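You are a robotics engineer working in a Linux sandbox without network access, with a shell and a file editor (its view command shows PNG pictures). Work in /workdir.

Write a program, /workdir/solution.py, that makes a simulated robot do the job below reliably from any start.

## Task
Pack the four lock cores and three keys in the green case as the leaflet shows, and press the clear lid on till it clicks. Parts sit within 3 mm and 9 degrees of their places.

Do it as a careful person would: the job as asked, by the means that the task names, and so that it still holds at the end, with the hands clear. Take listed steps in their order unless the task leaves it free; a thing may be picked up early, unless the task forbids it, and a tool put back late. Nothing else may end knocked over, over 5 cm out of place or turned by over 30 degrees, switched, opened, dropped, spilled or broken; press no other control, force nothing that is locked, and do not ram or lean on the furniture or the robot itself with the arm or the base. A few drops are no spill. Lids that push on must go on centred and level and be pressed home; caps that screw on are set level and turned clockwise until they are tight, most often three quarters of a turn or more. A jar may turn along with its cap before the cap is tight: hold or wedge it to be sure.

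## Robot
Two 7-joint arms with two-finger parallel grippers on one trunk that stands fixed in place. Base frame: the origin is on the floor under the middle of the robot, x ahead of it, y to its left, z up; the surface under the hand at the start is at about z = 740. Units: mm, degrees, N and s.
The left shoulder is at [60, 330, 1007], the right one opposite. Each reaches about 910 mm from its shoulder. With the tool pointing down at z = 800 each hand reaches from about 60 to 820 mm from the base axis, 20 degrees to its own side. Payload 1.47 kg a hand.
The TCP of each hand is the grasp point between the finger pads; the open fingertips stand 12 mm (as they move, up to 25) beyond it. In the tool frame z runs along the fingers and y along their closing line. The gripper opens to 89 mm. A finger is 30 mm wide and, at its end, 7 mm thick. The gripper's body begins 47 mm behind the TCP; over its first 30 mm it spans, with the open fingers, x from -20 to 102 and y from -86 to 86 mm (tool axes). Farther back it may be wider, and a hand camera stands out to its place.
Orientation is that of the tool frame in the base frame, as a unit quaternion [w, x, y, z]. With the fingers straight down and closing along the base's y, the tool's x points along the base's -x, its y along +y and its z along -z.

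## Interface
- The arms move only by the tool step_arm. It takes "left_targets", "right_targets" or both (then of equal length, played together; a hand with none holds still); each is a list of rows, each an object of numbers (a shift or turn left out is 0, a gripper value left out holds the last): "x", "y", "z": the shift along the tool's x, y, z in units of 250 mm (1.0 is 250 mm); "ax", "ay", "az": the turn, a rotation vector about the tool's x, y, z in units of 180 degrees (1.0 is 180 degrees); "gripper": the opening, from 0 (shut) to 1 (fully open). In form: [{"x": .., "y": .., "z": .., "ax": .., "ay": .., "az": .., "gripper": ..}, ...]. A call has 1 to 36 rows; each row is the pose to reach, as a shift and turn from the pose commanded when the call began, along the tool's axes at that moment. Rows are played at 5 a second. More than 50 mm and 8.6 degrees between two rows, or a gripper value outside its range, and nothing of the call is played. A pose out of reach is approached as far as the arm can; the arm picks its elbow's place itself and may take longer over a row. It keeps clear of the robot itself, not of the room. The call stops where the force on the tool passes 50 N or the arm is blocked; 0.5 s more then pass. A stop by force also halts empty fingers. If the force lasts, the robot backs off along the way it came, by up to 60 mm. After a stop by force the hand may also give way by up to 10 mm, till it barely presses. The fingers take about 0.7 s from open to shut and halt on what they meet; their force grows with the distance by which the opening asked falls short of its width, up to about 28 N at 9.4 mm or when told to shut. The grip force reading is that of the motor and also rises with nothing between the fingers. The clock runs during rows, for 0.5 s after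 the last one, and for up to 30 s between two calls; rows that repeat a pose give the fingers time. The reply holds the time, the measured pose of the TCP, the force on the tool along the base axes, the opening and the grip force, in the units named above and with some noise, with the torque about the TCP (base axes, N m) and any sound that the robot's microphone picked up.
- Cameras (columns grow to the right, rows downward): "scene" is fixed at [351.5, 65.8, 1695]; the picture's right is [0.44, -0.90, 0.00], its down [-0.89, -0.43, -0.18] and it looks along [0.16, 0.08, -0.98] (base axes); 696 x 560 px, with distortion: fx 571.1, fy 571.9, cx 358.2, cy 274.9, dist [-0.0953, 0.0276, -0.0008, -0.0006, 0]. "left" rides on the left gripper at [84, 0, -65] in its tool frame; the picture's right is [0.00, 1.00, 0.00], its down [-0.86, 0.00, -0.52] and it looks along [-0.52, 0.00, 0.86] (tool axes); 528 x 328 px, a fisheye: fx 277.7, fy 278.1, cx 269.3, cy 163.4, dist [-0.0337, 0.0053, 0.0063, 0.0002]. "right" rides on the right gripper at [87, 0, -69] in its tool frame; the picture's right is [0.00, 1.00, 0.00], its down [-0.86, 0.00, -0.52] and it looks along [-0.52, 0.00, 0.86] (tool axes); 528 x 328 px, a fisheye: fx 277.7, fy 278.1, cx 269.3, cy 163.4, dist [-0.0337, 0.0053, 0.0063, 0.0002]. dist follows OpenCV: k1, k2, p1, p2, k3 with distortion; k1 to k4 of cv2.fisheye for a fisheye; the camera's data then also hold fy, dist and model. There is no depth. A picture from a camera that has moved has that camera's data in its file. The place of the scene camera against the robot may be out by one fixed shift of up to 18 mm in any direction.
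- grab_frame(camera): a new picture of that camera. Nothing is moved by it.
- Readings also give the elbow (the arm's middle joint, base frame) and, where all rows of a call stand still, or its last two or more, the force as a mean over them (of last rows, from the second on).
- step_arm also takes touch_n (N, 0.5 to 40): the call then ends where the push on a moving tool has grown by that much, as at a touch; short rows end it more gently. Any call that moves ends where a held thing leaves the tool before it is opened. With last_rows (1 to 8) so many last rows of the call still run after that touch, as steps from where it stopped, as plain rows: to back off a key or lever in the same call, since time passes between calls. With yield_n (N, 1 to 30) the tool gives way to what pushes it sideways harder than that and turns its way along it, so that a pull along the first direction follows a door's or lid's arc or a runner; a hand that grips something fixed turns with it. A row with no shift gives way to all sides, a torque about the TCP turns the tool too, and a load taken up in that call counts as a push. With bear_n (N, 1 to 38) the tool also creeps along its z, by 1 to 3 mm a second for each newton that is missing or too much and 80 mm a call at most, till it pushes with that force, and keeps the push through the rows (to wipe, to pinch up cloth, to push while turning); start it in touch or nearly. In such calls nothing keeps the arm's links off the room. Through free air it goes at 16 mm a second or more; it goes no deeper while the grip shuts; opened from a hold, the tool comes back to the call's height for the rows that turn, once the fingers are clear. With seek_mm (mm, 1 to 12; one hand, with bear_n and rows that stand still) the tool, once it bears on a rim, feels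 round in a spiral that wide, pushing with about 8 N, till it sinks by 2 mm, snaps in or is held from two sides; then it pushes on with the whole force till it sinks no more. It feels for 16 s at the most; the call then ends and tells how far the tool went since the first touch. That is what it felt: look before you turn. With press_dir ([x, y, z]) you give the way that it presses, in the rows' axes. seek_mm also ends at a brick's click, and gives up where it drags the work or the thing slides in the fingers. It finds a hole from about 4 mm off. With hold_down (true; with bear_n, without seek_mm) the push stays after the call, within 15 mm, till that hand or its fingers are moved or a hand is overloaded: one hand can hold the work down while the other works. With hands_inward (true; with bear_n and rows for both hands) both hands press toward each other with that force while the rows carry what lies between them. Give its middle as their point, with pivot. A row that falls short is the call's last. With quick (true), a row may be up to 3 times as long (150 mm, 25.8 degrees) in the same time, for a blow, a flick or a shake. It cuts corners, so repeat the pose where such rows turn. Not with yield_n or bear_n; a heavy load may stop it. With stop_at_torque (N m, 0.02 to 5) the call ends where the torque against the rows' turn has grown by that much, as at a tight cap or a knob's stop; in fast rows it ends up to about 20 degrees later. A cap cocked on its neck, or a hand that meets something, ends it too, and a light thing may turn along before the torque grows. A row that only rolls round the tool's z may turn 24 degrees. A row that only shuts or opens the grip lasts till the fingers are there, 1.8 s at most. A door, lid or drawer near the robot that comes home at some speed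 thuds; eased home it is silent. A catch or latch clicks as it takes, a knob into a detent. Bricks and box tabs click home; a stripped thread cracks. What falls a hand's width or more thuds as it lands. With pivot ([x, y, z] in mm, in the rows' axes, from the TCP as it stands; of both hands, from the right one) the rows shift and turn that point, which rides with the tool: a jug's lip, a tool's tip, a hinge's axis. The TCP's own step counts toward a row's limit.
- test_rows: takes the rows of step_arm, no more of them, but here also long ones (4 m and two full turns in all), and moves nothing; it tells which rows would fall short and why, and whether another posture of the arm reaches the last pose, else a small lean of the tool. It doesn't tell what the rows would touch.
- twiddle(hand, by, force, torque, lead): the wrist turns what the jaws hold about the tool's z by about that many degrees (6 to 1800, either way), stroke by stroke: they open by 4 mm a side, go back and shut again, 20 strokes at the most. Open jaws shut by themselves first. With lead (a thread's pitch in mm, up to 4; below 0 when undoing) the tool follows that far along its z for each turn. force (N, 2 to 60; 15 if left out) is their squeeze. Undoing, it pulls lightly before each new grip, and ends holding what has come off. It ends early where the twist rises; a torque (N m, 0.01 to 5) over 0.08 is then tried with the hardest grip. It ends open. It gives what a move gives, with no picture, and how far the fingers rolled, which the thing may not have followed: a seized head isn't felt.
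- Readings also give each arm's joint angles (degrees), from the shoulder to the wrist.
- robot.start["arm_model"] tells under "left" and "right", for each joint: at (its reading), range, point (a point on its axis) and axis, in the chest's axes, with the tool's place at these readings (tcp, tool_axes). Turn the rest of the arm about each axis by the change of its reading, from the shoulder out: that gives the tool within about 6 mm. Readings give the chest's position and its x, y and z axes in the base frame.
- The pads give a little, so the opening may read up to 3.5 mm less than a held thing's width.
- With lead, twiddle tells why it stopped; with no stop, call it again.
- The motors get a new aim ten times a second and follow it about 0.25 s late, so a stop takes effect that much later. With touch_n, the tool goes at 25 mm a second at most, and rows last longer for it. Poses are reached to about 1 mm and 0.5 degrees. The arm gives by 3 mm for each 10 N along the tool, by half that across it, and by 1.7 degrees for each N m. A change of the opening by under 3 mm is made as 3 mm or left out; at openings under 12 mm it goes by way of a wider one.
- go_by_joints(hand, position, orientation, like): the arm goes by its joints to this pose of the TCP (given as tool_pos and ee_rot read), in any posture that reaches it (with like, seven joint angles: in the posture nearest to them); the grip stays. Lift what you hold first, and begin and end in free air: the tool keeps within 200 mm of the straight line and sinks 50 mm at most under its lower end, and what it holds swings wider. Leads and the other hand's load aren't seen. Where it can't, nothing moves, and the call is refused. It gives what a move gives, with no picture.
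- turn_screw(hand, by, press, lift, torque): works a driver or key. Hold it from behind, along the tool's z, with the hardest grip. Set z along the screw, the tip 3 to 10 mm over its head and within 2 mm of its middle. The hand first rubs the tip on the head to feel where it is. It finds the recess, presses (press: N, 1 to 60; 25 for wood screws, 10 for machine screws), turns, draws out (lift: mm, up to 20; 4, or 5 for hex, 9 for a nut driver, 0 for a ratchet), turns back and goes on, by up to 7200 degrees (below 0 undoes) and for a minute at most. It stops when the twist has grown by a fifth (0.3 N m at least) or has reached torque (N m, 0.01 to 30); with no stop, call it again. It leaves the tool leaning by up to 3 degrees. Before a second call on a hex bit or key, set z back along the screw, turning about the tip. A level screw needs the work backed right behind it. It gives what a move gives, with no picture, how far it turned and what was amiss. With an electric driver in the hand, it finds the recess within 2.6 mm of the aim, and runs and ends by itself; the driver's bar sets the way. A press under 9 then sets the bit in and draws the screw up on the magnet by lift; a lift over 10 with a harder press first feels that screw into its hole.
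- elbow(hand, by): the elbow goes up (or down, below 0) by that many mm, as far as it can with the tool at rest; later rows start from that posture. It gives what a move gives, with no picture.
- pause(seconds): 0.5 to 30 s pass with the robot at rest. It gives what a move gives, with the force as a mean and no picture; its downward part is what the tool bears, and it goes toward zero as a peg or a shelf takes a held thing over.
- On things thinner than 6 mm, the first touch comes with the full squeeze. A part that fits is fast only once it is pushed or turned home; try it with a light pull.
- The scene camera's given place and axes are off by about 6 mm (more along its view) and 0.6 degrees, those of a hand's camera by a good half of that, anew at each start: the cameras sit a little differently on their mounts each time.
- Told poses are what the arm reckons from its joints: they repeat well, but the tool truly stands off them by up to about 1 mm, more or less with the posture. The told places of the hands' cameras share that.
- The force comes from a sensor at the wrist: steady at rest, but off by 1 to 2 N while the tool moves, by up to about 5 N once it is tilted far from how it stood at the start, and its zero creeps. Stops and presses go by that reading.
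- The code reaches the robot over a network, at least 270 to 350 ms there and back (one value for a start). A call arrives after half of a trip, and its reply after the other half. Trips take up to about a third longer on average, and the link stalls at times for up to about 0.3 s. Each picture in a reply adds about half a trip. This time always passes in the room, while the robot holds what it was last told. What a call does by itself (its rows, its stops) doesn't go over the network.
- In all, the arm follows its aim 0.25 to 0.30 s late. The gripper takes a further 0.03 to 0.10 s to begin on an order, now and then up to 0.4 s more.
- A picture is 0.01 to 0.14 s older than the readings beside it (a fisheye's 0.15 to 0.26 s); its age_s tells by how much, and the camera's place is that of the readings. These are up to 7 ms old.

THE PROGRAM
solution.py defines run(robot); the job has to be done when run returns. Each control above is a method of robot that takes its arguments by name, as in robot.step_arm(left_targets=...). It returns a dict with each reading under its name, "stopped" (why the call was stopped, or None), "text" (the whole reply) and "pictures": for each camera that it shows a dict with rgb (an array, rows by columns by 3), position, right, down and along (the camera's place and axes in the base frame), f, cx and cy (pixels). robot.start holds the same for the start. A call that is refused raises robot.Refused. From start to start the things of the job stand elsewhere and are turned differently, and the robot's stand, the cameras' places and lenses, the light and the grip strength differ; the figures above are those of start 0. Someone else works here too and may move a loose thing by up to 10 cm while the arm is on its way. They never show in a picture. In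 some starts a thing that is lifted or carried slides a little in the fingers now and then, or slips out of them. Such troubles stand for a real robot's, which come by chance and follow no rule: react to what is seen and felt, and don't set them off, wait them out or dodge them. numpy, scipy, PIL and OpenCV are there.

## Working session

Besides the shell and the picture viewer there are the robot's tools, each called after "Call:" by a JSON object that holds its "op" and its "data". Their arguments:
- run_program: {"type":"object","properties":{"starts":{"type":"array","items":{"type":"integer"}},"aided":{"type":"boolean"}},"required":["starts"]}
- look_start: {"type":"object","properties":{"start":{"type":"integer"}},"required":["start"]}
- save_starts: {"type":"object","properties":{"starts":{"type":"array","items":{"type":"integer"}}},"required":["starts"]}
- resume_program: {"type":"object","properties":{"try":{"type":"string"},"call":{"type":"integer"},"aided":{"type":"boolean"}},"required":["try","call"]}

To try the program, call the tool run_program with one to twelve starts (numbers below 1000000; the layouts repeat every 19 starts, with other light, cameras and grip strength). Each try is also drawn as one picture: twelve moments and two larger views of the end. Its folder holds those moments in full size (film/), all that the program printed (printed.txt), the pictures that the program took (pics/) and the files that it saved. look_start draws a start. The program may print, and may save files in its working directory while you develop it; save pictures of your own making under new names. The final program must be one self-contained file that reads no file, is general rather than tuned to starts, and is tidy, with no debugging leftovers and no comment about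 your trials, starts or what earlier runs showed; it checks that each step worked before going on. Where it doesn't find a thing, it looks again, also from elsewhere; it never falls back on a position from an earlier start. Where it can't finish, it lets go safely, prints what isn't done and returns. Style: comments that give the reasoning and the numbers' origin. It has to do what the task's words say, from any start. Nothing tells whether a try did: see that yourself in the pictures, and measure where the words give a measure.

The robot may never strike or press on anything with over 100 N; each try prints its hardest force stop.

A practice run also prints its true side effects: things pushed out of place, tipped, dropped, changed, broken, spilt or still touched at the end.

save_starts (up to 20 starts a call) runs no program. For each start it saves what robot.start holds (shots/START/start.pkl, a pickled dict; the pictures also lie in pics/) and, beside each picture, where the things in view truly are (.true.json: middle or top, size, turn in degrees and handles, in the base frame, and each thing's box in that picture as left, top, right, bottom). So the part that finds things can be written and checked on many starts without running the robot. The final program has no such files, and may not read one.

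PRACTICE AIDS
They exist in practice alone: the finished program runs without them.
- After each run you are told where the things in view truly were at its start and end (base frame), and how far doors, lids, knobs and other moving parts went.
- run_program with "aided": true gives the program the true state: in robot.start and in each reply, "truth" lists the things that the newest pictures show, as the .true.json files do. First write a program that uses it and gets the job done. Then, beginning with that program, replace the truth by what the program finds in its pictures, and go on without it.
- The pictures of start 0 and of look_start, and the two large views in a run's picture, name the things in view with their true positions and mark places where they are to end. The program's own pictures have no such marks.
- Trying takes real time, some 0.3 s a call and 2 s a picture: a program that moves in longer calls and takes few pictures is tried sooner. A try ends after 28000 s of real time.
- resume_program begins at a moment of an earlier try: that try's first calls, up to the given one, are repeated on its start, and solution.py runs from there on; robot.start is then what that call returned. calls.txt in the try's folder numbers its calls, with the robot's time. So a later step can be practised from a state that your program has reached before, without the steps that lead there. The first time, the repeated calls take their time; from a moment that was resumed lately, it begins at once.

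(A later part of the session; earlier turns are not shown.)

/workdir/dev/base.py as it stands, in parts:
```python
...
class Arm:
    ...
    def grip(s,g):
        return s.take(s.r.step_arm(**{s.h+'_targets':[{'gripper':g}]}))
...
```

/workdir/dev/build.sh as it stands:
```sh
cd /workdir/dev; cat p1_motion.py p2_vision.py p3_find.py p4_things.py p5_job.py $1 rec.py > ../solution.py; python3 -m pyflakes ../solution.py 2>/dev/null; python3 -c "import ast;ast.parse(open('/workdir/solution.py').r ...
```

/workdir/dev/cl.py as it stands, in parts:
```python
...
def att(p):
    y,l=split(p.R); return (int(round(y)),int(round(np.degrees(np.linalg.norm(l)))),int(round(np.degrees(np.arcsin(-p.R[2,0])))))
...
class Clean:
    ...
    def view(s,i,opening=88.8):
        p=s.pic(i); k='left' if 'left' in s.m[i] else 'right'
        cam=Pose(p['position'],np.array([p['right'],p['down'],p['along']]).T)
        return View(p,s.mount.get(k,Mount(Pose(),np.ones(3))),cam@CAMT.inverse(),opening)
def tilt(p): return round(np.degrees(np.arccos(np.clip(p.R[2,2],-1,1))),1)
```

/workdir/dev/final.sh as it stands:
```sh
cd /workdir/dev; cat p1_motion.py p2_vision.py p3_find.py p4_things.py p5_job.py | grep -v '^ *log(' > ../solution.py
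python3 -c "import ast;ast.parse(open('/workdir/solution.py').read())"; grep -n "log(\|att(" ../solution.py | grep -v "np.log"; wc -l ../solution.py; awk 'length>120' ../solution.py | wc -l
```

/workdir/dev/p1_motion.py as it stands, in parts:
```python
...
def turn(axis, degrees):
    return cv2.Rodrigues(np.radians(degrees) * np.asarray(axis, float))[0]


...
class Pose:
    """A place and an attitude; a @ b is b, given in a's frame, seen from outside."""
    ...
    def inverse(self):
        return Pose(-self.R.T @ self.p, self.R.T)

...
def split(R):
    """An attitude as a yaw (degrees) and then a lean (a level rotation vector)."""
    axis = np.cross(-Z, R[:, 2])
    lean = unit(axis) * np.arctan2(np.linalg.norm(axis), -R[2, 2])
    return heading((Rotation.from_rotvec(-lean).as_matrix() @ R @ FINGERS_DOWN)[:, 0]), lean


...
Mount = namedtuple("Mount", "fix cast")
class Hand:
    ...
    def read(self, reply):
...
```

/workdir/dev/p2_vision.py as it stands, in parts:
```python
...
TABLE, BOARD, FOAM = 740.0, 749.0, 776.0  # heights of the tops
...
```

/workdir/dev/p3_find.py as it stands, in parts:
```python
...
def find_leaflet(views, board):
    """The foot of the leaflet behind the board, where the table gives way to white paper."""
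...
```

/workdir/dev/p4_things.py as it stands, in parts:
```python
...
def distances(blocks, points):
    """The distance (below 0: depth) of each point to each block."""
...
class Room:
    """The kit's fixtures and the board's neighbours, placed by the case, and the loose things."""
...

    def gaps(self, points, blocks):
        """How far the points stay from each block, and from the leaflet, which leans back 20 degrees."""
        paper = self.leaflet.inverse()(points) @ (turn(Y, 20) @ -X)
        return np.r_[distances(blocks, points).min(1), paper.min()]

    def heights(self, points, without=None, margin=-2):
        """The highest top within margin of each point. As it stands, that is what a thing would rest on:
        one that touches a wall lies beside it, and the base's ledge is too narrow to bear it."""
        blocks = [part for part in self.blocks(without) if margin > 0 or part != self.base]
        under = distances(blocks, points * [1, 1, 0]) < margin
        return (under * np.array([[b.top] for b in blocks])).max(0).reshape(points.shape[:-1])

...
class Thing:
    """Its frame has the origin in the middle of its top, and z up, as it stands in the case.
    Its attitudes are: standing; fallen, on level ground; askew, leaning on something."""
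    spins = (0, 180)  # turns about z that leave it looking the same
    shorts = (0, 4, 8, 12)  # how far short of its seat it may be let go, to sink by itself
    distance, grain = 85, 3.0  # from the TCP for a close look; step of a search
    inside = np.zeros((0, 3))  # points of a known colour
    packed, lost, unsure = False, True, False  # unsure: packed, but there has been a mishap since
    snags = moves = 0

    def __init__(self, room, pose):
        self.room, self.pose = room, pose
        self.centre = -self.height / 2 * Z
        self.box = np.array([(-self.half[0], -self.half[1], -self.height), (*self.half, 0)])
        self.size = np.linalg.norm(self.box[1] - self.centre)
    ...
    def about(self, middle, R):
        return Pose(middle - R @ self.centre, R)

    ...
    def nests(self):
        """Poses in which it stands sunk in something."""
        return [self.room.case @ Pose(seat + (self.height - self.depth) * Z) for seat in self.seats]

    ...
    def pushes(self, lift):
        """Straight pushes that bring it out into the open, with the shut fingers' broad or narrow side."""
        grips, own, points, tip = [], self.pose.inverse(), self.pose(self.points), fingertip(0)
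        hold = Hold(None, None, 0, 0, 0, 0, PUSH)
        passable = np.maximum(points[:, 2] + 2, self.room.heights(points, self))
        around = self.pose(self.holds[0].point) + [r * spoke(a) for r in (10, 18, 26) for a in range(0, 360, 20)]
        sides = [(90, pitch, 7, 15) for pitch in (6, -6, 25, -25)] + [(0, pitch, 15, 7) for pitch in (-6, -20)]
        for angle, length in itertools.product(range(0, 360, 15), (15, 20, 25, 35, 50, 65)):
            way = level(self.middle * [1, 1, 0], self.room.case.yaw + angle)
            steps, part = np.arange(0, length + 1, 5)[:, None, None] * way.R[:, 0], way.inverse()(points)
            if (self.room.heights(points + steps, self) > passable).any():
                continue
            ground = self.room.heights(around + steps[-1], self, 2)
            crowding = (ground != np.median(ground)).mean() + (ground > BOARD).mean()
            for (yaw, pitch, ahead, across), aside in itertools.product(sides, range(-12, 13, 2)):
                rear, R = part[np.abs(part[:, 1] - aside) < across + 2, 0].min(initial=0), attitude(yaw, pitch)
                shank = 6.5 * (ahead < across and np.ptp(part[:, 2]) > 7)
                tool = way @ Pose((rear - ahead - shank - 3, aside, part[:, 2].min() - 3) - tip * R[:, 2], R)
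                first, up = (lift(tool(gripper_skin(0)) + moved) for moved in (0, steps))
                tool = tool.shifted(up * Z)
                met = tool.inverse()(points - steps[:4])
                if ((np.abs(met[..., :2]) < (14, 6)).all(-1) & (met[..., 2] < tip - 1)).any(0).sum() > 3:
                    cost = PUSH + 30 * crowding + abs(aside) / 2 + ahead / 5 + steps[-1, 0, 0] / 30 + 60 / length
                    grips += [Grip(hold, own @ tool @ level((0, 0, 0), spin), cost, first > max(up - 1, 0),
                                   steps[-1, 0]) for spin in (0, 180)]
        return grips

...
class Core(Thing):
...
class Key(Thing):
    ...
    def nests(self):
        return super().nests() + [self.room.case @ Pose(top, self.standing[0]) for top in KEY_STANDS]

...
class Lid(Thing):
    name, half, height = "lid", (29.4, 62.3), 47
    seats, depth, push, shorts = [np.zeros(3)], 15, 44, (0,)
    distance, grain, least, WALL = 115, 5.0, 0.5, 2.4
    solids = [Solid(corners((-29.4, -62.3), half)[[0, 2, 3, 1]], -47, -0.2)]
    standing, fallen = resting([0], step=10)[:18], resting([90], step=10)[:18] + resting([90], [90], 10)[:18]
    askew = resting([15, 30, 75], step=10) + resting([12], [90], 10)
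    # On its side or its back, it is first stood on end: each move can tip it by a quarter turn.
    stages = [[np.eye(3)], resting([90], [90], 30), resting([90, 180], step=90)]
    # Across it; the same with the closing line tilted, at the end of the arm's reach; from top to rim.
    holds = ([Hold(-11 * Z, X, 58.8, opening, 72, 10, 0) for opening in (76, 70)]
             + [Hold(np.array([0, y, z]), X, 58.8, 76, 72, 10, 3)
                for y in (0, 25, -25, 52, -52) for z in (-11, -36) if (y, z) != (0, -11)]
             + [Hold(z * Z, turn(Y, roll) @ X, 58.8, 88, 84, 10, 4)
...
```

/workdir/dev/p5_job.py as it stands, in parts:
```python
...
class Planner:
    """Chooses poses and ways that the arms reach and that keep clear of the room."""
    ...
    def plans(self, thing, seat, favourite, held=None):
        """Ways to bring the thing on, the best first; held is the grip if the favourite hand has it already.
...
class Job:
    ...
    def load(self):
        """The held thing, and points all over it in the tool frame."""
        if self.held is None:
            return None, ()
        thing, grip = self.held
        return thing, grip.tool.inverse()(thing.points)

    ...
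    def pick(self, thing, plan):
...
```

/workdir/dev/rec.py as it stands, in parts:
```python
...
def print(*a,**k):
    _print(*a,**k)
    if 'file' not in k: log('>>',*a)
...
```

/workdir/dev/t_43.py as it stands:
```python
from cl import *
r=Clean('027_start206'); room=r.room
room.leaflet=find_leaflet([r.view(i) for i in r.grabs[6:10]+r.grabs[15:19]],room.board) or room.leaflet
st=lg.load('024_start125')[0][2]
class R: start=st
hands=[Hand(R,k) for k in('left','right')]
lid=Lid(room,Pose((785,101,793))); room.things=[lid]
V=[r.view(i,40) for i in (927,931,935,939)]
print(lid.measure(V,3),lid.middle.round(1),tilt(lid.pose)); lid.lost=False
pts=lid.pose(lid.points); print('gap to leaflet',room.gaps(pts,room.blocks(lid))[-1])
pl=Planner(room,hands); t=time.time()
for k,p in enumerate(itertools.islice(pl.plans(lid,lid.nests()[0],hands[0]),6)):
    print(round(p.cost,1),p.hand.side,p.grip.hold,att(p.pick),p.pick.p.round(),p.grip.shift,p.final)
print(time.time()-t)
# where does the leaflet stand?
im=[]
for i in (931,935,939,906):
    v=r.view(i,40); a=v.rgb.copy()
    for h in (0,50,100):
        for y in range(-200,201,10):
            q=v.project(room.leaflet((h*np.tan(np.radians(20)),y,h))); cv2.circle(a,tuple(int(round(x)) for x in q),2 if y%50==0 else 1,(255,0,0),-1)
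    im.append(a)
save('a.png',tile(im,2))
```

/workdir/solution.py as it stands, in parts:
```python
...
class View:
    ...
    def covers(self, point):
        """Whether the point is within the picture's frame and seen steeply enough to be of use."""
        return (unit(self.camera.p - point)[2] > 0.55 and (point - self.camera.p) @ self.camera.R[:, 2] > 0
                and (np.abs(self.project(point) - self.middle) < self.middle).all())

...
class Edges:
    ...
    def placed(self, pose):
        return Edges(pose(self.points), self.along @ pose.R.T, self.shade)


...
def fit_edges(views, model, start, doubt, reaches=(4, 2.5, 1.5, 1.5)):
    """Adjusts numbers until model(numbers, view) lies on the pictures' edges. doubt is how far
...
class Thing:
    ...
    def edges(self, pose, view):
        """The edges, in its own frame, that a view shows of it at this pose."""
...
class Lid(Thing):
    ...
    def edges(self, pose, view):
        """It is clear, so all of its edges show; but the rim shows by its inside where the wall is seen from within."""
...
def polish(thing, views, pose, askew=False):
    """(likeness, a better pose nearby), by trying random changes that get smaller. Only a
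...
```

View /workdir/v/a.png

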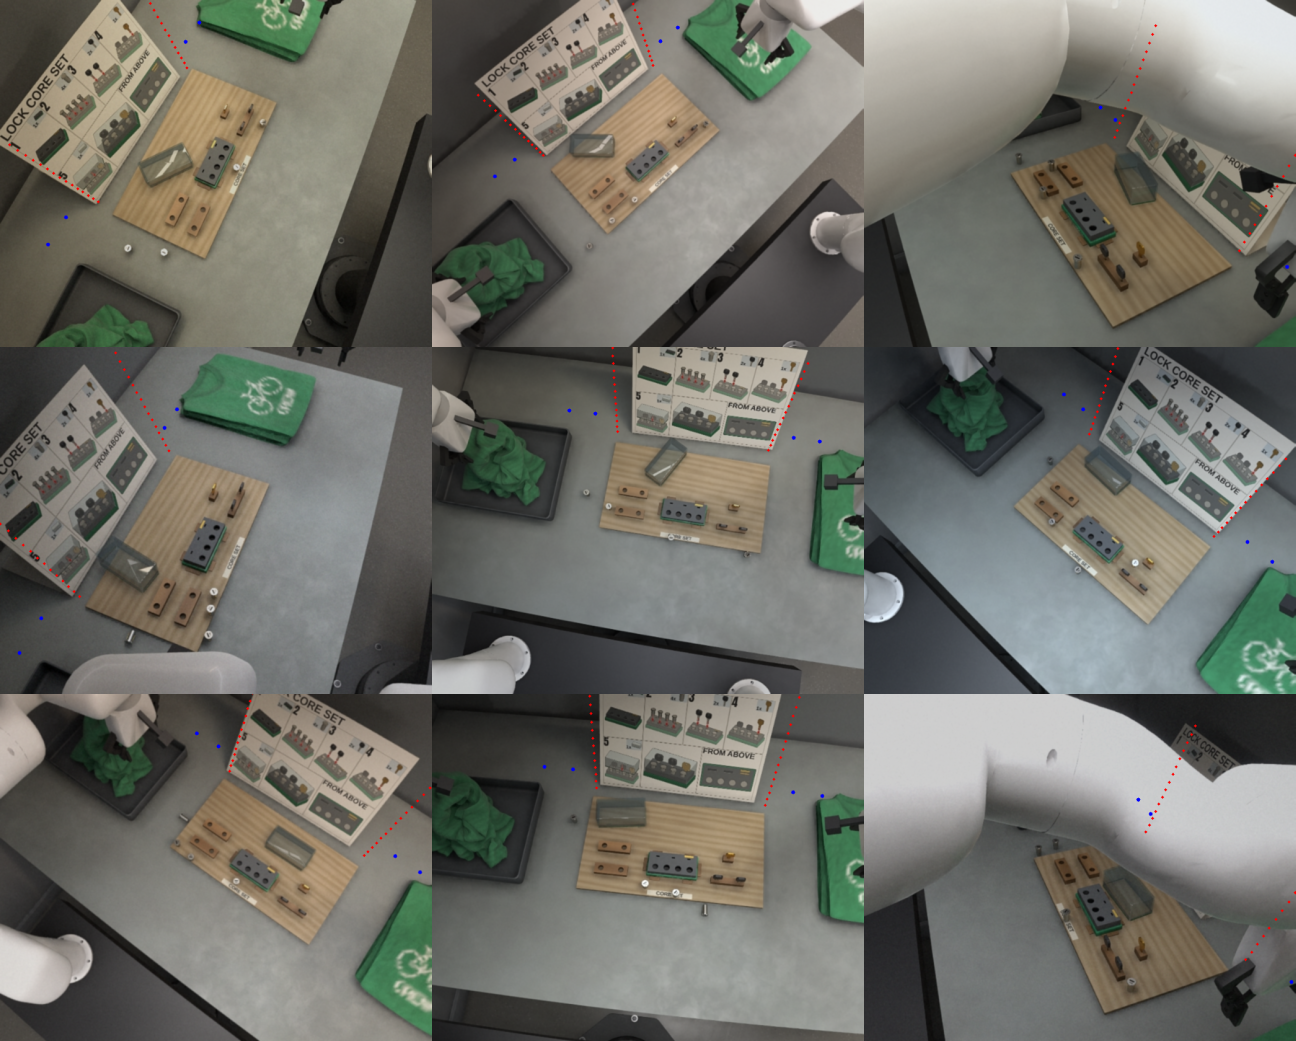

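```bash
cd /workdir/dev; python3 - <<'E'
R=[
('''    def gaps(self, points, blocks):
        """How far the points stay from each block, and from the leaflet, which leans back 20 degrees."""
        paper = self.leaflet.inverse()(points) @ (turn(Y, 20) @ -X)
        return np.r_[distances(blocks, points).min(1), paper.min()]
''','''    def leaflet_gaps(self, points):
        """How far each point is in front of the leaflet, which leans back 20 degrees. It is 420 wide and
        up to 35 off the board's middle; beside it there is some more room before the wall."""
        points = self.leaflet.inverse()(points)
        return points @ (turn(Y, 20) @ -X) + 50 * (np.abs(points[..., 1]) > 250)

    def gaps(self, points, blocks):
        """How far the points stay from each block, and from the leaflet."""
        return np.r_[distances(blocks, points).min(1), self.leaflet_gaps(points).min()]
'''),
('''        for angle, length in itertools.product(range(0, 360, 15), (15, 20, 25, 35, 50, 65)):
''','''        for angle, length in itertools.product(range(0, 360, 15), self.slides):
'''),
('''            if (self.room.heights(points + steps, self) > passable).any():
                continue
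            ground = self.room.heights(around + steps[-1], self, 2)
            crowding = (ground != np.median(ground)).mean() + (ground > BOARD).mean()
''','''            paper = self.room.leaflet_gaps(points + steps)
            if paper.min() < min(paper[0].min(), 0) - 2 or (self.room.heights(points + steps, self) > passable).any():
                continue
            ground = self.room.heights(around + steps[-1], self, 2)
            crowding = (ground != np.median(ground)).mean() + (ground > BOARD).mean() + 3 * (paper[-1] < 25).mean()
'''),
('''    distance, grain = 85, 3.0  # from the TCP for a close look; step of a search
''','''    slides = (15, 20, 25, 35, 50, 65)  # how far it may be pushed at a time
    distance, grain = 85, 3.0  # from the TCP for a close look; step of a search
'''),
('''    distance, grain, least, WALL = 115, 5.0, 0.5, 2.4
''','''    distance, grain, least, WALL = 115, 5.0, 0.5, 2.4
    slides = range(25, 301, 25)  # from between the board and the leaflet, the only way out is along them
'''),
]
s=open('p4_things.py').read()
for a,b in R:
    assert s.count(a)==1,a
    s=s.replace(a,b)
open('p4_things.py','w').write(s)
E
python3 - <<'E'
s=open('/workdir/dev/t_43.py').read().split('# where')[0]
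s+='''
for y in (230,255,270,290):
  for p0 in (lid.about(np.array([784.5,20+y,769.4]),turn(Y,12)),lid.about(np.array([780,20+y,763.5]),np.eye(3))):
    lid.pose=p0; t=time.time()
    for k,p in enumerate(itertools.islice(pl.plans(lid,lid.nests()[0],hands[0]),1)):
        print(y,tilt(p0),round(p.cost,1),p.hand.side,p.grip.hold[0],p.grip.hold[2:],att(p.pick),p.pick.p.round(),p.grip.shift,p.final,round(time.time()-t))
'''
open('/workdir/dev/t_43.py','w').write(s)
E
python3 t_43.py
```

```text
0.6490566586836831 [784.2 100.3 769.4] 11.7
gap to leaflet -0.11633683603160516
52.7 left Hold(point=None, axis=None, width=0, opening=0, release=0, bite=0, cost=16) (-180, 25, -25) [762.  21. 778.] [-3.84884177e-02  1.99999996e+02  0.00000000e+00] False
58.0 left Hold(point=None, axis=None, width=0, opening=0, release=0, bite=0, cost=16) (-180, 25, -25) [762.  21. 778.] [-3.36773655e-02  1.74999997e+02  0.00000000e+00] False
65.8 left Hold(point=None, axis=None, width=0, opening=0, release=0, bite=0, cost=16) (-180, 25, -25) [762.  21. 778.] [-2.88663133e-02  1.49999997e+02  0.00000000e+00] False
2.0117287635803223
230 12.0 52.4 left None (0, 0, 0, 0, 16) (-180, 25, -25) [764. 171. 778.] [-9.62210442e-03  4.99999991e+01  0.00000000e+00] False 2
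230 0.0 36.8 left None (np.float64(69.0510027333114), 78, 78, 0, 10) (105, 18, -18) [779. 289. 772.] None False 1
255 12.0 16.0 left [ -0.  -0. -14.] (58.8, 88, 84, 10, 4) (-90, 8, 0) [785. 287. 790.] None False 0
255 0.0 13.8 left [ -0.  -0. -14.] (58.8, 88, 84, 10, 4) (-91, 29, 5) [775. 276. 783.] None False 1
270 12.0 8.8 left [ -0.  -0. -14.] (58.8, 88, 84, 10, 4) (-90, 8, 0) [785. 290. 790.] None False 0
270 0.0 6.8 left [ -0.  -0. -14.] (58.8, 88, 84, 10, 4) (90, 12, 0) [778. 290. 784.] None False 0
290 12.0 8.7 left [ -0.  -0. -14.] (58.8, 88, 84, 10, 4) (90, 10, 6) [785. 309. 790.] None False 0
290 0.0 6.7 left [ -0.  -0. -14.] (58.8, 88, 84, 10, 4) (90, 12, 0) [778. 310. 784.] None False 0
```

```bash
cd /workdir/dev; sh build.sh; cat x2.py
```

```text
# ---- test extra: drops things on the way
_travel=Job.travel
_P={'lock core':0.15,'black key':0.8,'brass key':0.8,'lid':0.4}
def _t(self,hand,goal):
    if not hasattr(self,'_rng'):
        self._rng=np.random.default_rng(int(self.robot.start['pictures']['scene']['rgb'][::7,::7].sum())); self._seen=set()
    if self.held is not None and id(self.held[0]) not in self._seen:
        th=self.held[0]; self._seen.add(id(th))
        if self._rng.random()<_P[th.name]:
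            way=next(filter(hand.can_follow,self.planner.ways(hand,goal,*self.load())))
            path=hand.path(hand.aim,way,6); k=self._rng.integers(0,len(path))
            P=path[k]; hand.move(Pose(P.p+self._rng.normal(size=3)*[4,4,0],Rotation.from_rotvec(self._rng.normal(size=3)*0.04).as_matrix()@P.R))
            hand.set_opening(self.held[1].hold.width+8); log('INJECT',th.name,k,len(path),hand.pose.p)
            hand.set_opening(0)
            raise Trouble('dropped on purpose')
    return _travel(self,hand,goal)
Job.travel=_t
```

Call:
{"op": "run_program", "data": {"starts": [206], "aided": true}}

```text
start 206: the program ran to its end; ended at 1340 s after 836 calls; force stops 0; side effects: none; picture: runs/028_start206/film.png
truly, at the start (base frame, mm): matched core middle [538.0, -71.0, 762.0], turned 3.0 degrees; matched core middle [496.0, 122.0, 753.0], turned -161.0 degrees; matched core middle [597.0, 317.0, 753.0], turned 1.0 degrees; matched core middle [535.0, 293.0, 753.0], turned -27.0 degrees; black-headed key middle [564.0, -90.0, 773.0], turned -90.0 degrees; black-headed key middle [564.0, -145.0, 773.0], turned -90.0 degrees; fitting key middle [624.0, -117.0, 773.0], turned -90.0 degrees; case lid middle [761.0, 92.0, 772.0], turned 92.0 degrees; folded green t-shirt middle [674.0, -494.0, 769.0], turned -89.0 degrees; core case middle [590.0, 20.0, 762.0], turned -90.0 degrees; folded green t-shirt middle [691.0, -489.0, 749.0], turned -91.0 degrees; core set kit board middle [640.0, 20.0, 751.0], turned -90.0 degrees
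truly, at the end (base frame, mm): matched core middle [578.0, -22.0, 774.0], turned -43.0 degrees; matched core middle [578.0, 5.0, 774.0], turned -166.0 degrees; matched core middle [578.0, 62.0, 774.0], turned 107.0 degrees; matched core middle [578.0, 34.0, 774.0], turned -57.0 degrees; black-headed key middle [606.0, 58.0, 779.0], turned -90.0 degrees; black-headed key middle [606.0, 20.0, 779.0], turned -91.0 degrees; fitting key middle [604.0, -18.0, 779.0], turned 90.0 degrees; case lid middle [590.0, 20.0, 785.0], turned 90.0 degrees; green crew t-shirt middle [644.0, 559.0, 797.0], its own corners (two of the hem, then the upper outer ends) [[552.0, 595.0, 746.0], [591.0, 565.0, 745.0], [536.0, 470.0, 754.0], [555.0, 530.0, 745.0]], the middle of its top edge [682.0, 554.0, 841.0], 11% lying open; folded green t-shirt middle [674.0, -494.0, 769.0], turned -89.0 degrees; folded green t-shirt middle [691.0, -489.0, 749.0], turned -91.0 degrees; shirt basket middle [640.0, 560.0, 762.0], turned 90.0 degrees
the left arm was stopped on its way (stopped in row 7 (left hand): the held thing left the tool; the commanded pose is now the measured one); trying again
the right arm was stopped on its way (stopped in row 4 (right hand): the held thing left the tool; the commanded pose is now the measured one); trying again
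the brass key did not go into its seat; trying again
the right arm was stopped on its way (stopped in row 9 (right hand): the held thing left the tool; the commanded pose is now the measured one); trying again
The cores and keys are packed and the lid has clicked.
```

```bash
cd /workdir/dev; cat > mk6.py <<'E'
from cl import *
r=Clean('027_start206'); room=r.room
lf=find_leaflet([r.view(i) for i in r.grabs[6:10]+r.grabs[15:19]],room.board)
P=lambda p:'Pose(%r,%r)'%(p.p.tolist(),p.R.tolist())
s='\n\n_st=__import__("pickle").loads(%r)\n'%pickle.dumps({k:lg.load('028_start206')[0][2][k] for k in ('arm_model','chest position','chest axes')})
s+='_init=Job.__init__\ndef _i(self,robot):\n    robot.start={**_st,**robot.start}; _init(self,robot)\nJob.__init__=_i\n'
s+='def _fk(self):\n    self.room=Room(%s); self.room.leaflet=%s; self.planner=Planner(self.room,self.hands)\n'%(P(r.case['left']),P(lf))
for i,k in enumerate(('left','right')):
    s+='    self.hands[%d].mount=Mount(%s,np.array(%r)); self.hands[%d].case=%s\n'%(i,P(r.mount[k].fix),r.mount[k].cast.tolist(),i,P(r.case[k]))
s+='''def _ts(self):
    room=self.room
    for i in range(4):
        t=Core(room,room.case); t.pose=t.nests()[i]; room.things.append(t)
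    for i in range(3):
        t=Key(room,room.case,i==2); t.pose=t.nests()[i]; room.things.append(t)
    for t in room.things: t.packed,t.lost=True,False
    room.things.append(Lid(room,Pose((761,92,830)))); self.busy=self.hands[0]
Job.find_kit=_fk; Job.take_stock=_ts
'''
open('x6.py','w').write(s)
E
python3 mk6.py; sh build.sh x6.py; sed -n 880,890p ../runs/027_start206/calls.txt
```

```text
880 1450.1 s pause
881 1450.5 s grab_frame
882 1453.8 s step_arm
883 1455.3 s pause
884 1457.3 s step_arm
885 1459.3 s step_arm
886 1460.7 s pause
887 1462.0 s step_arm
888 1463.7 s step_arm
889 1464.1 s test_rows
890 1469.2 s step_arm
```

Call:
{"op": "resume_program", "data": {"try": "027_start206", "call": 888}}

```text
start 206: the program ran to its end; ended at 1987 s after 304 calls; force stops 0; side effects: none; picture: runs/029_start206/film.png
truly, at the start (base frame, mm): matched core middle [538.0, -71.0, 762.0], turned 3.0 degrees; matched core middle [496.0, 122.0, 753.0], turned -161.0 degrees; matched core middle [597.0, 317.0, 753.0], turned 1.0 degrees; matched core middle [535.0, 293.0, 753.0], turned -27.0 degrees; black-headed key middle [564.0, -90.0, 773.0], turned -90.0 degrees; black-headed key middle [564.0, -145.0, 773.0], turned -90.0 degrees; fitting key middle [624.0, -117.0, 773.0], turned -90.0 degrees; case lid middle [761.0, 92.0, 772.0], turned 92.0 degrees; folded green t-shirt middle [674.0, -494.0, 769.0], turned -89.0 degrees; core case middle [590.0, 20.0, 762.0], turned -90.0 degrees; folded green t-shirt middle [691.0, -489.0, 749.0], turned -91.0 degrees; core set kit board middle [640.0, 20.0, 751.0], turned -90.0 degrees
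truly, at the end (base frame, mm): matched core middle [579.0, -23.0, 774.0], turned -40.0 degrees; matched core middle [579.0, 5.0, 774.0], turned -169.0 degrees; matched core middle [578.0, 61.0, 774.0], turned -34.0 degrees; matched core middle [579.0, 33.0, 774.0], turned -56.0 degrees; black-headed key middle [606.0, 59.0, 779.0], turned -90.0 degrees; black-headed key middle [607.0, 19.0, 779.0], turned -90.0 degrees; fitting key middle [607.0, -18.0, 779.0], turned 90.0 degrees; case lid middle [591.0, 20.0, 785.0], turned 90.0 degrees; green crew t-shirt middle [644.0, 559.0, 797.0], its own corners (two of the hem, then the upper outer ends) [[552.0, 595.0, 746.0], [591.0, 565.0, 745.0], [536.0, 470.0, 754.0], [555.0, 530.0, 745.0]], the middle of its top edge [682.0, 554.0, 841.0], 11% lying open; folded green t-shirt middle [674.0, -494.0, 769.0], turned -89.0 degrees; folded green t-shirt middle [691.0, -489.0, 749.0], turned -91.0 degrees; shirt basket middle [640.0, 560.0, 762.0], turned 90.0 degrees
The cores and keys are packed and the lid has clicked.
```

```bash
cd /workdir; cut -c1-230 runs/029_start206/log.txt | grep -v "press \[" | head -50
```

```text
[18|1492] hunt lid 70 4 [((0.7), [785, 100, 769]), ((0.36), [798, 57, 772]), ((0.24), [769, 100, 782]), ((0.24), [835, 61, 769])]
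[35|1520] measured lid 4 0.63  [784.2 100.2 769.8] tilt 12 2
[36|1520] plan lid left hold 29 38 0 low final False cost 52.9 pick (-180, 25, -25) place (-180, 25, -25) goal [199.3 280.6  16.7]
[43|1539] ground [ 0.2  0.4 -0.5] [ 0.  -0.3  1.5]
[47|1544] pushed [ -0. 200.   0.] [-0.1  6.  -0.3] [-0.3 -0.1  1.8]
[67|1574] hunt lid 70 4 [((0.65), [786, 109, 769]), ((0.32), [782, 62, 772]), ((0.24), [844, 51, 769]), ((0.21), [778, 35, 783])]
[84|1602] measured lid 4 0.6  [784.9 109.4 769.9] tilt 11 3
[85|1602] plan lid left hold 29 49 0 low final False cost 63.3 pick (-180, 25, -25) place (-180, 25, -25) goal [199.7 289.9  16.9]
[92|1620] ground [ 0.  -0.1 -0.2] [-0.3  0.1  1.6]
[96|1626] pushed [ -0. 200.   0.] [-0.1 11.   0.2] [0.2 0.3 1.1]
[116|1656] hunt lid 70 4 [((0.67), [787, 120, 769]), ((0.32), [783, 62, 772]), ((0.26), [838, 49, 777]), ((0.25), [818, 89, 772])]
[133|1683] measured lid 4 0.6  [785.7 120.1 769.5] tilt 11 2
[134|1683] plan lid left hold 29 64 0 low final False cost 78.1 pick (-180, 25, -25) place (-180, 25, -25) goal [200.6 275.4  16.5]
[141|1702] ground [-0.2  0.4 -0.5] [0.3 0.  1.6]
[146|1716] pushed [ -0. 175.   0.] [  0.2 175.1   0. ] [ 0.2 -0.2  1.1]
[166|1746] hunt lid 70 4 [((0.63), [798, 291, 769]), ((0.24), [786, 225, 789]), ((0.21), [794, 246, 778]), ((0.18), [787, 287, 783])]
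[184|1785] measured lid 4 0.58  [798.6 290.6 767.7] tilt 6 21
[184|1785] hunt lid 135 4 [((0.53), [798, 290, 764]), ((0.29), [796, 220, 764]), ((0.25), [877, 172, 764]), ((0.24), [750, 343, 918])]
[220|1832] hunt lid None 4 [((0.79), [803, 291, 764]), ((0.53), [781, 289, 778]), ((0.53), [589, 22, 779]), ((0.51), [583, 19, 812])]
[239|1889] measured lid 4 0.65  [798.3 290.5 767.9] tilt 5 17
[240|1889] plan lid left hold 14 4 58.8  final False cost 8.6 pick (87, 15, 0) place (90, 20, 2) goal [-150.  -40.   11.]
[248|1905] gripped 66.0 21.9 [1.1 1.  3.1] off [-0.8  0.1  0.4]
[253|1915] set down [-0.2  0.2  3.8] [ 0.2 -0.5  1.2] 64.9
[256|1918] plan lid left hold 0 0 58.8  final True cost 0.1 pick (90, 0, 0) place (90, 0, 0) goal [ 0.  0. 32.]
[265|1931] measured lid 2 0.86  [440.9 -19.8 762.4] tilt 0 0
[266|1931] plan lid left hold 0 0 58.8  final True cost 0.1 pick (90, 0, 0) place (90, 0, 0) goal [ 0.  0. 32.]
[273|1943] gripped 58.8 23.7 [ 0.4 -0.5  0. ] off [-0.2 -0.5  0.1]
[278|1948] case [ 0.8  0.1 -0.3] -0.65 0.67
[283|1959] poke 0 0 True 14.2 of 15.0 [-0.4  0.1  1.5] [-0.3 -0.4  0.8]
[290|1969] felt 1.7 [ 0.1 -0.2  0.1] (89, 0, 0)
[298|1977] ** step_arm None snap
[301|1982] felt again 0.3
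[304|1987] >> The cores and keys are packed and the lid has clicked.
[304|1987] real 472 cpu 91
```

View /workdir/runs/029_start206/film.png

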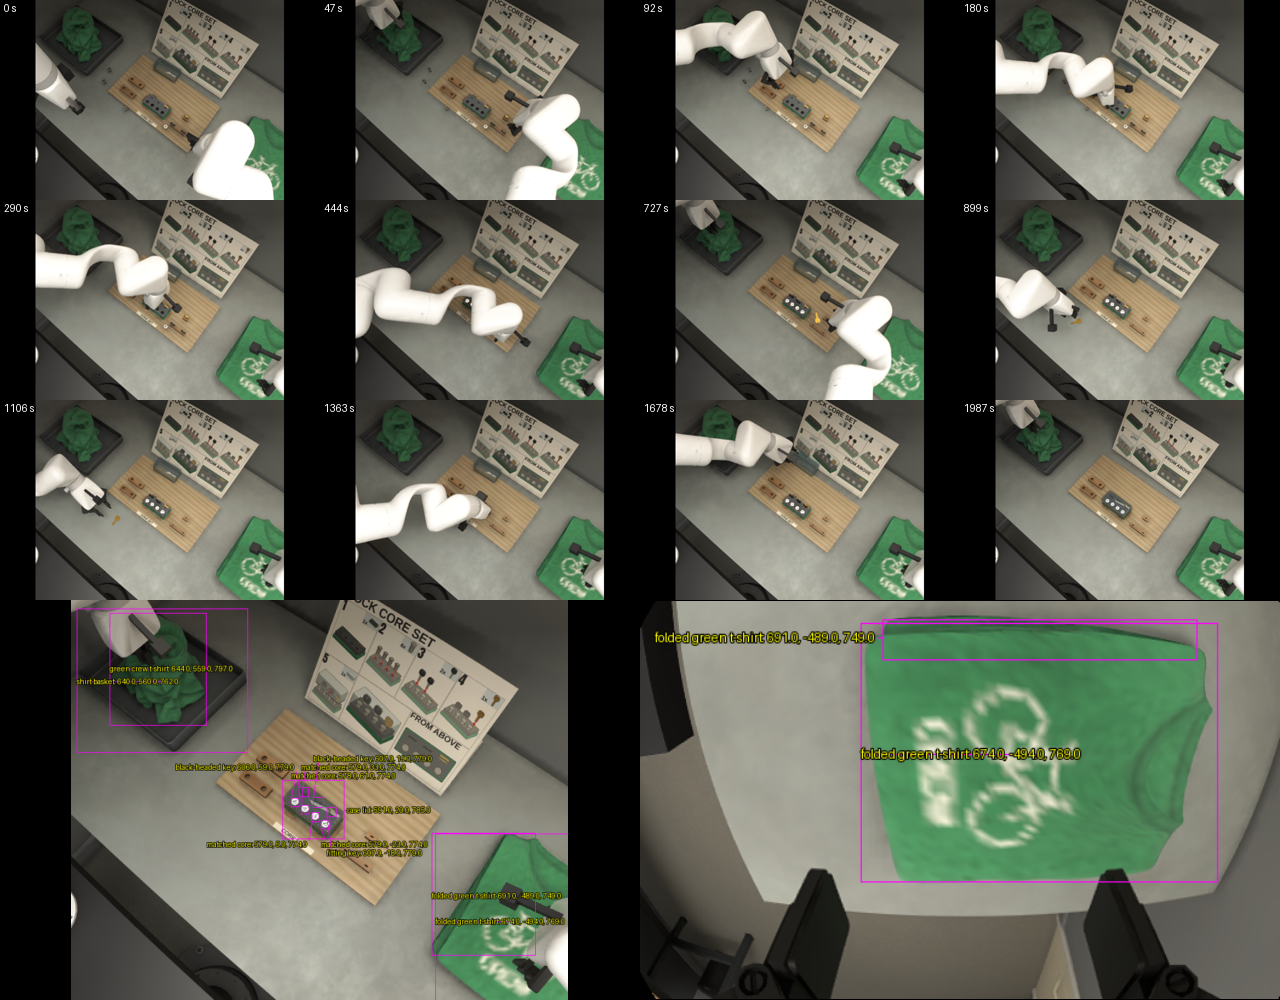

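```bash
cd /workdir/dev; sh final.sh; cp ../solution.py old/solution_final2.py; diff old/solution_final1.py ../solution.py | grep -c '^[<>]'
```

```text
1792 ../solution.py
0
37
```

Call:
{"op": "run_program", "data": {"starts": [213,214,215,216,217,218]}}

```text
start 213: the program ran to its end; ended at 1061 s after 655 calls; force stops 0; side effects: none; picture: runs/030_start213/film.png
truly, at the start (base frame, mm): matched core middle [488.0, 169.0, 762.0], turned -79.0 degrees; matched core middle [581.0, 177.0, 762.0], turned -165.0 degrees; matched core middle [447.0, 6.0, 753.0], turned -153.0 degrees; matched core middle [437.0, -136.0, 747.0], turned -3.0 degrees; black-headed key middle [514.0, -140.0, 773.0], turned -90.0 degrees; black-headed key middle [514.0, -195.0, 773.0], turned -90.0 degrees; fitting key middle [574.0, -167.0, 773.0], turned -90.0 degrees; case lid middle [673.0, 146.0, 772.0], turned -60.0 degrees; core case middle [540.0, -30.0, 762.0], turned -90.0 degrees; core set kit board middle [590.0, -30.0, 751.0], turned -90.0 degrees
truly, at the end (base frame, mm): matched core middle [529.0, -17.0, 774.0], turned -101.0 degrees; matched core middle [528.0, 12.0, 774.0], turned -174.0 degrees; matched core middle [528.0, -44.0, 774.0], turned -168.0 degrees; matched core middle [529.0, -72.0, 774.0], turned 39.0 degrees; black-headed key middle [555.0, 7.0, 779.0], turned -90.0 degrees; black-headed key middle [554.0, -30.0, 779.0], turned -90.0 degrees; fitting key middle [554.0, -67.0, 779.0], turned -90.0 degrees; case lid middle [540.0, -30.0, 785.0], turned -90.0 degrees; folded green t-shirt middle [624.0, -544.0, 769.0], turned -89.0 degrees; shirt basket middle [590.0, 510.0, 762.0], turned 90.0 degrees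; folded green t-shirt middle [641.0, -539.0, 749.0], turned -91.0 degrees
the left arm was stopped on its way (stopped in row 3 (left hand): the held thing left the tool; the commanded pose is now the measured one); trying again
the right arm was stopped on its way (stopped in row 4 (right hand): the held thing left the tool; the commanded pose is now the measured one); trying again
The cores and keys are packed and the lid has clicked.

start 214: the program ran to its end; ended at 653 s after 423 calls; force stops 0; side effects: none; picture: runs/030_start214/film.png
truly, at the start (base frame, mm): matched core middle [622.0, 155.0, 762.0], turned -34.0 degrees; matched core middle [615.0, -85.0, 762.0], turned -122.0 degrees; matched core middle [651.0, 240.0, 753.0], turned -142.0 degrees; matched core middle [619.0, 115.0, 762.0], turned 117.0 degrees; black-headed key middle [664.0, -140.0, 773.0], turned -90.0 degrees; black-headed key middle [664.0, -195.0, 773.0], turned -90.0 degrees; fitting key middle [724.0, -167.0, 773.0], turned -90.0 degrees; case lid middle [824.0, 117.0, 772.0], turned 73.0 degrees; core case middle [690.0, -30.0, 762.0], turned -90.0 degrees; core set kit board middle [740.0, -30.0, 751.0], turned -90.0 degrees
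truly, at the end (base frame, mm): matched core middle [679.0, -16.0, 774.0], turned -50.0 degrees; matched core middle [679.0, -71.0, 774.0], turned -124.0 degrees; matched core middle [678.0, 12.0, 774.0], turned -154.0 degrees; matched core middle [679.0, -44.0, 774.0], turned 164.0 degrees; black-headed key middle [705.0, 8.0, 779.0], turned -90.0 degrees; black-headed key middle [707.0, -30.0, 779.0], turned -90.0 degrees; fitting key middle [706.0, -68.0, 779.0], turned -90.0 degrees; case lid middle [691.0, -30.0, 785.0], turned 90.0 degrees; green crew t-shirt middle [744.0, 509.0, 797.0], its own corners (two of the hem, then the upper outer ends) [[652.0, 545.0, 746.0], [691.0, 515.0, 745.0], [636.0, 420.0, 754.0], [655.0, 480.0, 745.0]], the middle of its top edge [782.0, 504.0, 841.0], 11% lying open; shirt basket middle [740.0, 510.0, 762.0], turned 90.0 degrees; folded green t-shirt middle [774.0, -544.0, 769.0], turned -89.0 degrees; folded green t-shirt middle [791.0, -539.0, 749.0], turned -91.0 degrees
The cores and keys are packed and the lid has clicked.

start 215: the program ran to its end; ended at 802 s after 512 calls; force stops 0; side effects: none; picture: runs/030_start215/film.png
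truly, at the start (base frame, mm): matched core middle [447.0, -32.0, 753.0], turned -33.0 degrees; matched core middle [652.0, 311.0, 753.0], turned 23.0 degrees; matched core middle [452.0, 91.0, 747.0], turned -161.0 degrees; matched core middle [463.0, 199.0, 762.0], turned -162.0 degrees; black-headed key middle [514.0, -90.0, 773.0], turned -90.0 degrees; black-headed key middle [514.0, -145.0, 773.0], turned -90.0 degrees; fitting key middle [574.0, -117.0, 773.0], turned -90.0 degrees; case lid middle [649.0, -66.0, 772.0], turned -117.0 degrees; core case middle [540.0, 20.0, 762.0], turned -90.0 degrees; core set kit board middle [590.0, 20.0, 751.0], turned -90.0 degrees; folded green t-shirt middle [624.0, -494.0, 769.0], turned -89.0 degrees; folded green t-shirt middle [641.0, -489.0, 749.0], turned -91.0 degrees
truly, at the end (base frame, mm): matched core middle [528.0, 6.0, 774.0], turned -34.0 degrees; matched core middle [529.0, 63.0, 774.0], turned -11.0 degrees; matched core middle [528.0, -21.0, 774.0], turned -128.0 degrees; matched core middle [528.0, 35.0, 774.0], turned -177.0 degrees; black-headed key middle [555.0, 58.0, 779.0], turned -91.0 degrees; black-headed key middle [555.0, 21.0, 779.0], turned -91.0 degrees; fitting key middle [554.0, -17.0, 779.0], turned -90.0 degrees; case lid middle [540.0, 21.0, 785.0], turned -90.0 degrees; green crew t-shirt middle [594.0, 559.0, 797.0], its own corners (two of the hem, then the upper outer ends) [[502.0, 595.0, 746.0], [541.0, 565.0, 745.0], [486.0, 470.0, 754.0], [505.0, 530.0, 745.0]], the middle of its top edge [632.0, 554.0, 841.0], 11% lying open; folded green t-shirt middle [624.0, -494.0, 769.0], turned -89.0 degrees; folded green t-shirt middle [641.0, -489.0, 749.0], turned -91.0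 degrees; shirt basket middle [590.0, 560.0, 762.0], turned 90.0 degrees
The cores and keys are packed and the lid has clicked.

start 216: the program ran to its end; ended at 684 s after 440 calls; force stops 0; side effects: none; picture: runs/030_start216/film.png
truly, at the start (base frame, mm): matched core middle [615.0, 172.0, 753.0], turned -180.0 degrees; matched core middle [465.0, 77.0, 762.0], turned 102.0 degrees; matched core middle [446.0, 32.0, 747.0], turned 116.0 degrees; matched core middle [536.0, 49.0, 762.0], turned -66.0 degrees; black-headed key middle [514.0, -190.0, 773.0], turned -90.0 degrees; black-headed key middle [514.0, -245.0, 773.0], turned -90.0 degrees; fitting key middle [574.0, -217.0, 773.0], turned -90.0 degrees; case lid middle [636.0, -228.0, 772.0], turned 97.0 degrees; core case middle [540.0, -80.0, 762.0], turned -90.0 degrees; core set kit board middle [590.0, -80.0, 751.0], turned -90.0 degrees; green crew t-shirt middle [594.0, 459.0, 797.0], its own corners (two of the hem, then the upper outer ends) [[502.0, 495.0, 746.0], [541.0, 465.0, 745.0], [486.0, 370.0, 754.0], [505.0, 430.0, 745.0]], the middle of its top edge [632.0, 454.0, 841.0], 11% lying open; shirt basket middle [590.0, 460.0, 762.0], turned 90.0 degrees
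truly, at the end (base frame, mm): matched core middle [529.0, -38.0, 774.0], turned 153.0 degrees; matched core middle [529.0, -66.0, 774.0], turned 85.0 degrees; matched core middle [529.0, -122.0, 774.0], turned 152.0 degrees; matched core middle [528.0, -94.0, 774.0], turned -146.0 degrees; black-headed key middle [556.0, -42.0, 779.0], turned -91.0 degrees; black-headed key middle [556.0, -80.0, 779.0], turned -90.0 degrees; fitting key middle [555.0, -118.0, 779.0], turned -90.0 degrees; case lid middle [541.0, -80.0, 785.0], turned 90.0 degrees; green crew t-shirt middle [594.0, 459.0, 797.0], its own corners (two of the hem, then the upper outer ends) [[502.0, 495.0, 746.0], [541.0, 465.0, 745.0], [486.0, 370.0, 754.0], [505.0, 430.0, 745.0]], the middle of its top edge [632.0, 454.0, 841.0], 11% lying open; shirt basket middle [590.0, 460.0, 762.0], turned 90.0 degrees; folded green t-shirt middle [624.0, -594.0, 769.0], turned -89.0 degrees; folded green t-shirt middle [641.0, -589.0, 749.0], turned -91.0 degrees; core case middle [541.0, -80.0, 762.0], turned -90.0 degrees; core set kit board middle [590.0, -80.0, 751.0], turned -90.0 degrees
The cores and keys are packed and the lid has clicked.

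start 217: the program ran to its end; ended at 948 s after 585 calls; force stops 0; side effects: none; picture: runs/030_start217/film.png
truly, at the start (base frame, mm): matched core middle [576.0, -212.0, 762.0], turned -138.0 degrees; matched core middle [786.0, 167.0, 753.0], turned 72.0 degrees; matched core middle [630.0, 174.0, 747.0], turned -165.0 degrees; matched core middle [595.0, 51.0, 762.0], turned 157.0 degrees; black-headed key middle [614.0, -190.0, 773.0], turned -90.0 degrees; black-headed key middle [614.0, -245.0, 773.0], turned -90.0 degrees; fitting key middle [674.0, -217.0, 773.0], turned -90.0 degrees; case lid middle [743.0, -9.0, 772.0], turned 85.0 degrees; core case middle [640.0, -80.0, 762.0], turned -90.0 degrees; core set kit board middle [690.0, -80.0, 751.0], turned -90.0 degrees
truly, at the end (base frame, mm): matched core middle [626.0, -94.0, 774.0], turned -124.0 degrees; matched core middle [627.0, -38.0, 774.0], turned 55.0 degrees; matched core middle [626.0, -122.0, 774.0], turned -147.0 degrees; matched core middle [626.0, -66.0, 774.0], turned 143.0 degrees; black-headed key middle [655.0, -42.0, 779.0], turned 90.0 degrees; black-headed key middle [652.0, -80.0, 779.0], turned -90.0 degrees; fitting key middle [652.0, -118.0, 779.0], turned -90.0 degrees; case lid middle [638.0, -80.0, 785.0], turned 90.0 degrees; green crew t-shirt middle [694.0, 459.0, 797.0], its own corners (two of the hem, then the upper outer ends) [[602.0, 495.0, 746.0], [641.0, 465.0, 745.0], [586.0, 370.0, 754.0], [605.0, 430.0, 745.0]], the middle of its top edge [732.0, 454.0, 841.0], 11% lying open; shirt basket middle [690.0, 460.0, 762.0], turned 90.0 degrees; folded green t-shirt middle [724.0, -594.0, 769.0], turned -89.0 degrees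; folded green t-shirt middle [741.0, -589.0, 749.0], turned -91.0 degrees; core case middle [638.0, -80.0, 762.0], turned -90.0 degrees
the right arm was stopped on its way (stopped in row 4 (right hand): the held thing left the tool; the commanded pose is now the measured one); trying again
the black key did not go into its seat; trying again
the right arm was stopped on its way (stopped in row 6 (right hand): the held thing left the tool; the commanded pose is now the measured one); trying again
The cores and keys are packed and the lid has clicked.

start 218: the program ran to its end; ended at 625 s after 403 calls; force stops 0; side effects: none; picture: runs/030_start218/film.png
truly, at the start (base frame, mm): matched core middle [574.0, 129.0, 753.0], turned 172.0 degrees; matched core middle [642.0, -223.0, 762.0], turned 87.0 degrees; matched core middle [561.0, -5.0, 762.0], turned 15.0 degrees; matched core middle [606.0, 181.0, 753.0], turned 145.0 degrees; black-headed key middle [614.0, -240.0, 773.0], turned -90.0 degrees; black-headed key middle [614.0, -295.0, 773.0], turned -90.0 degrees; fitting key middle [674.0, -267.0, 773.0], turned -90.0 degrees; case lid middle [779.0, -106.0, 772.0], turned -108.0 degrees; core case middle [640.0, -130.0, 762.0], turned -90.0 degrees; core set kit board middle [690.0, -130.0, 751.0], turned -90.0 degrees
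truly, at the end (base frame, mm): matched core middle [629.0, -116.0, 774.0], turned 146.0 degrees; matched core middle [629.0, -172.0, 774.0], turned 130.0 degrees; matched core middle [629.0, -144.0, 774.0], turned 0.0 degrees; matched core middle [629.0, -88.0, 774.0], turned 131.0 degrees; black-headed key middle [655.0, -92.0, 779.0], turned -90.0 degrees; black-headed key middle [655.0, -130.0, 779.0], turned -90.0 degrees; fitting key middle [657.0, -169.0, 779.0], turned -90.0 degrees; case lid middle [641.0, -130.0, 785.0], turned -90.0 degrees; green crew t-shirt middle [694.0, 409.0, 797.0], its own corners (two of the hem, then the upper outer ends) [[602.0, 445.0, 746.0], [641.0, 415.0, 745.0], [587.0, 320.0, 754.0], [605.0, 380.0, 745.0]], the middle of its top edge [732.0, 404.0, 841.0], 11% lying open; shirt basket middle [690.0, 410.0, 762.0], turned 90.0 degrees; folded green t-shirt middle [724.0, -644.0, 769.0], turned -89.0 degrees; folded green t-shirt middle [741.0, -639.0, 749.0], turned -91.0 degrees; core case middle [641.0, -130.0, 762.0], turned -90.0 degrees; core set kit board middle [690.0, -130.0, 751.0], turned -90.0 degrees
The cores and keys are packed and the lid has clicked.
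```

```bash
cd /workdir/dev; md5sum ../solution.py old/solution_final2.py; cat > t_45.py <<'E'
from cl import *
# lean of the packed keys and cores, fitted in pictures of the packed case that show the keys
def measure(name,ids,opening):
    r=Clean(name); room=r.room; out=[]
    if ids is None: ids=r.grabs[-6:]
    V=[r.view(i,opening) for i in ids]
    for j in range(3):
        k=Key(room,room.case,j==2); p=k.nests()[j]; W=[v for v in V if v.covers(p.p) and np.linalg.norm(v.camera.p-p.p)<260]
        s,p=polish(k,W,p); tip=p((0,0,-38)); E={v:k.edges(p,v) for v in W}
        def mv(n):
            R=Rotation.from_rotvec(n[2:5],degrees=True).as_matrix()@p.R
            return Pose(tip+[n[0],n[1],0]-R@(0,0,-38),R)
        b=max((fit_edges(W,lambda n,v:E[v].placed(mv(n)),[0,0,a,c,0],(.5,.5,6,6,2),(4,3,2,1.5)) for a in (-4,0,4) for c in (-4,0,4)),key=lambda f:f[1])
        out.append((len(W),float(tilt(mv(b[0]))),round(float(b[1]),2)))
    print(name,out,flush=True)
measure('027_start206',(980,984,988,992,1000,1004,1008,1012),40)
for n in range(213,219): measure('030_start%d'%n,None,70)
E
timeout 500 python3 t_45.py
```

```text
e8f868a6cce0505654af5d6da3a47090  ../solution.py
e8f868a6cce0505654af5d6da3a47090  old/solution_final2.py
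027_start206 [(8, 1.5, 0.75), (8, 3.2, 0.78), (8, 3.5, 0.71)]
030_start213 [(3, 2.8, 0.45), (3, 1.5, 0.56), (3, 8.2, 0.31)]
030_start214 [(2, 0.7, 0.66), (1, 2.0, 0.47), (1, 2.4, 0.59)]
030_start215 [(4, 0.9, 0.8), (4, 0.7, 0.66), (6, 2.5, 0.54)]
030_start216 [(2, 0.0, 0.56), (2, 0.9, 0.67), (3, 3.5, 0.6)]
030_start217 [(3, 2.4, 0.58), (4, 6.9, 0.3), (4, 5.6, 0.44)]
030_start218 [(4, 2.4, 0.61), (4, 1.6, 0.51), (4, 5.9, 0.43)]
```

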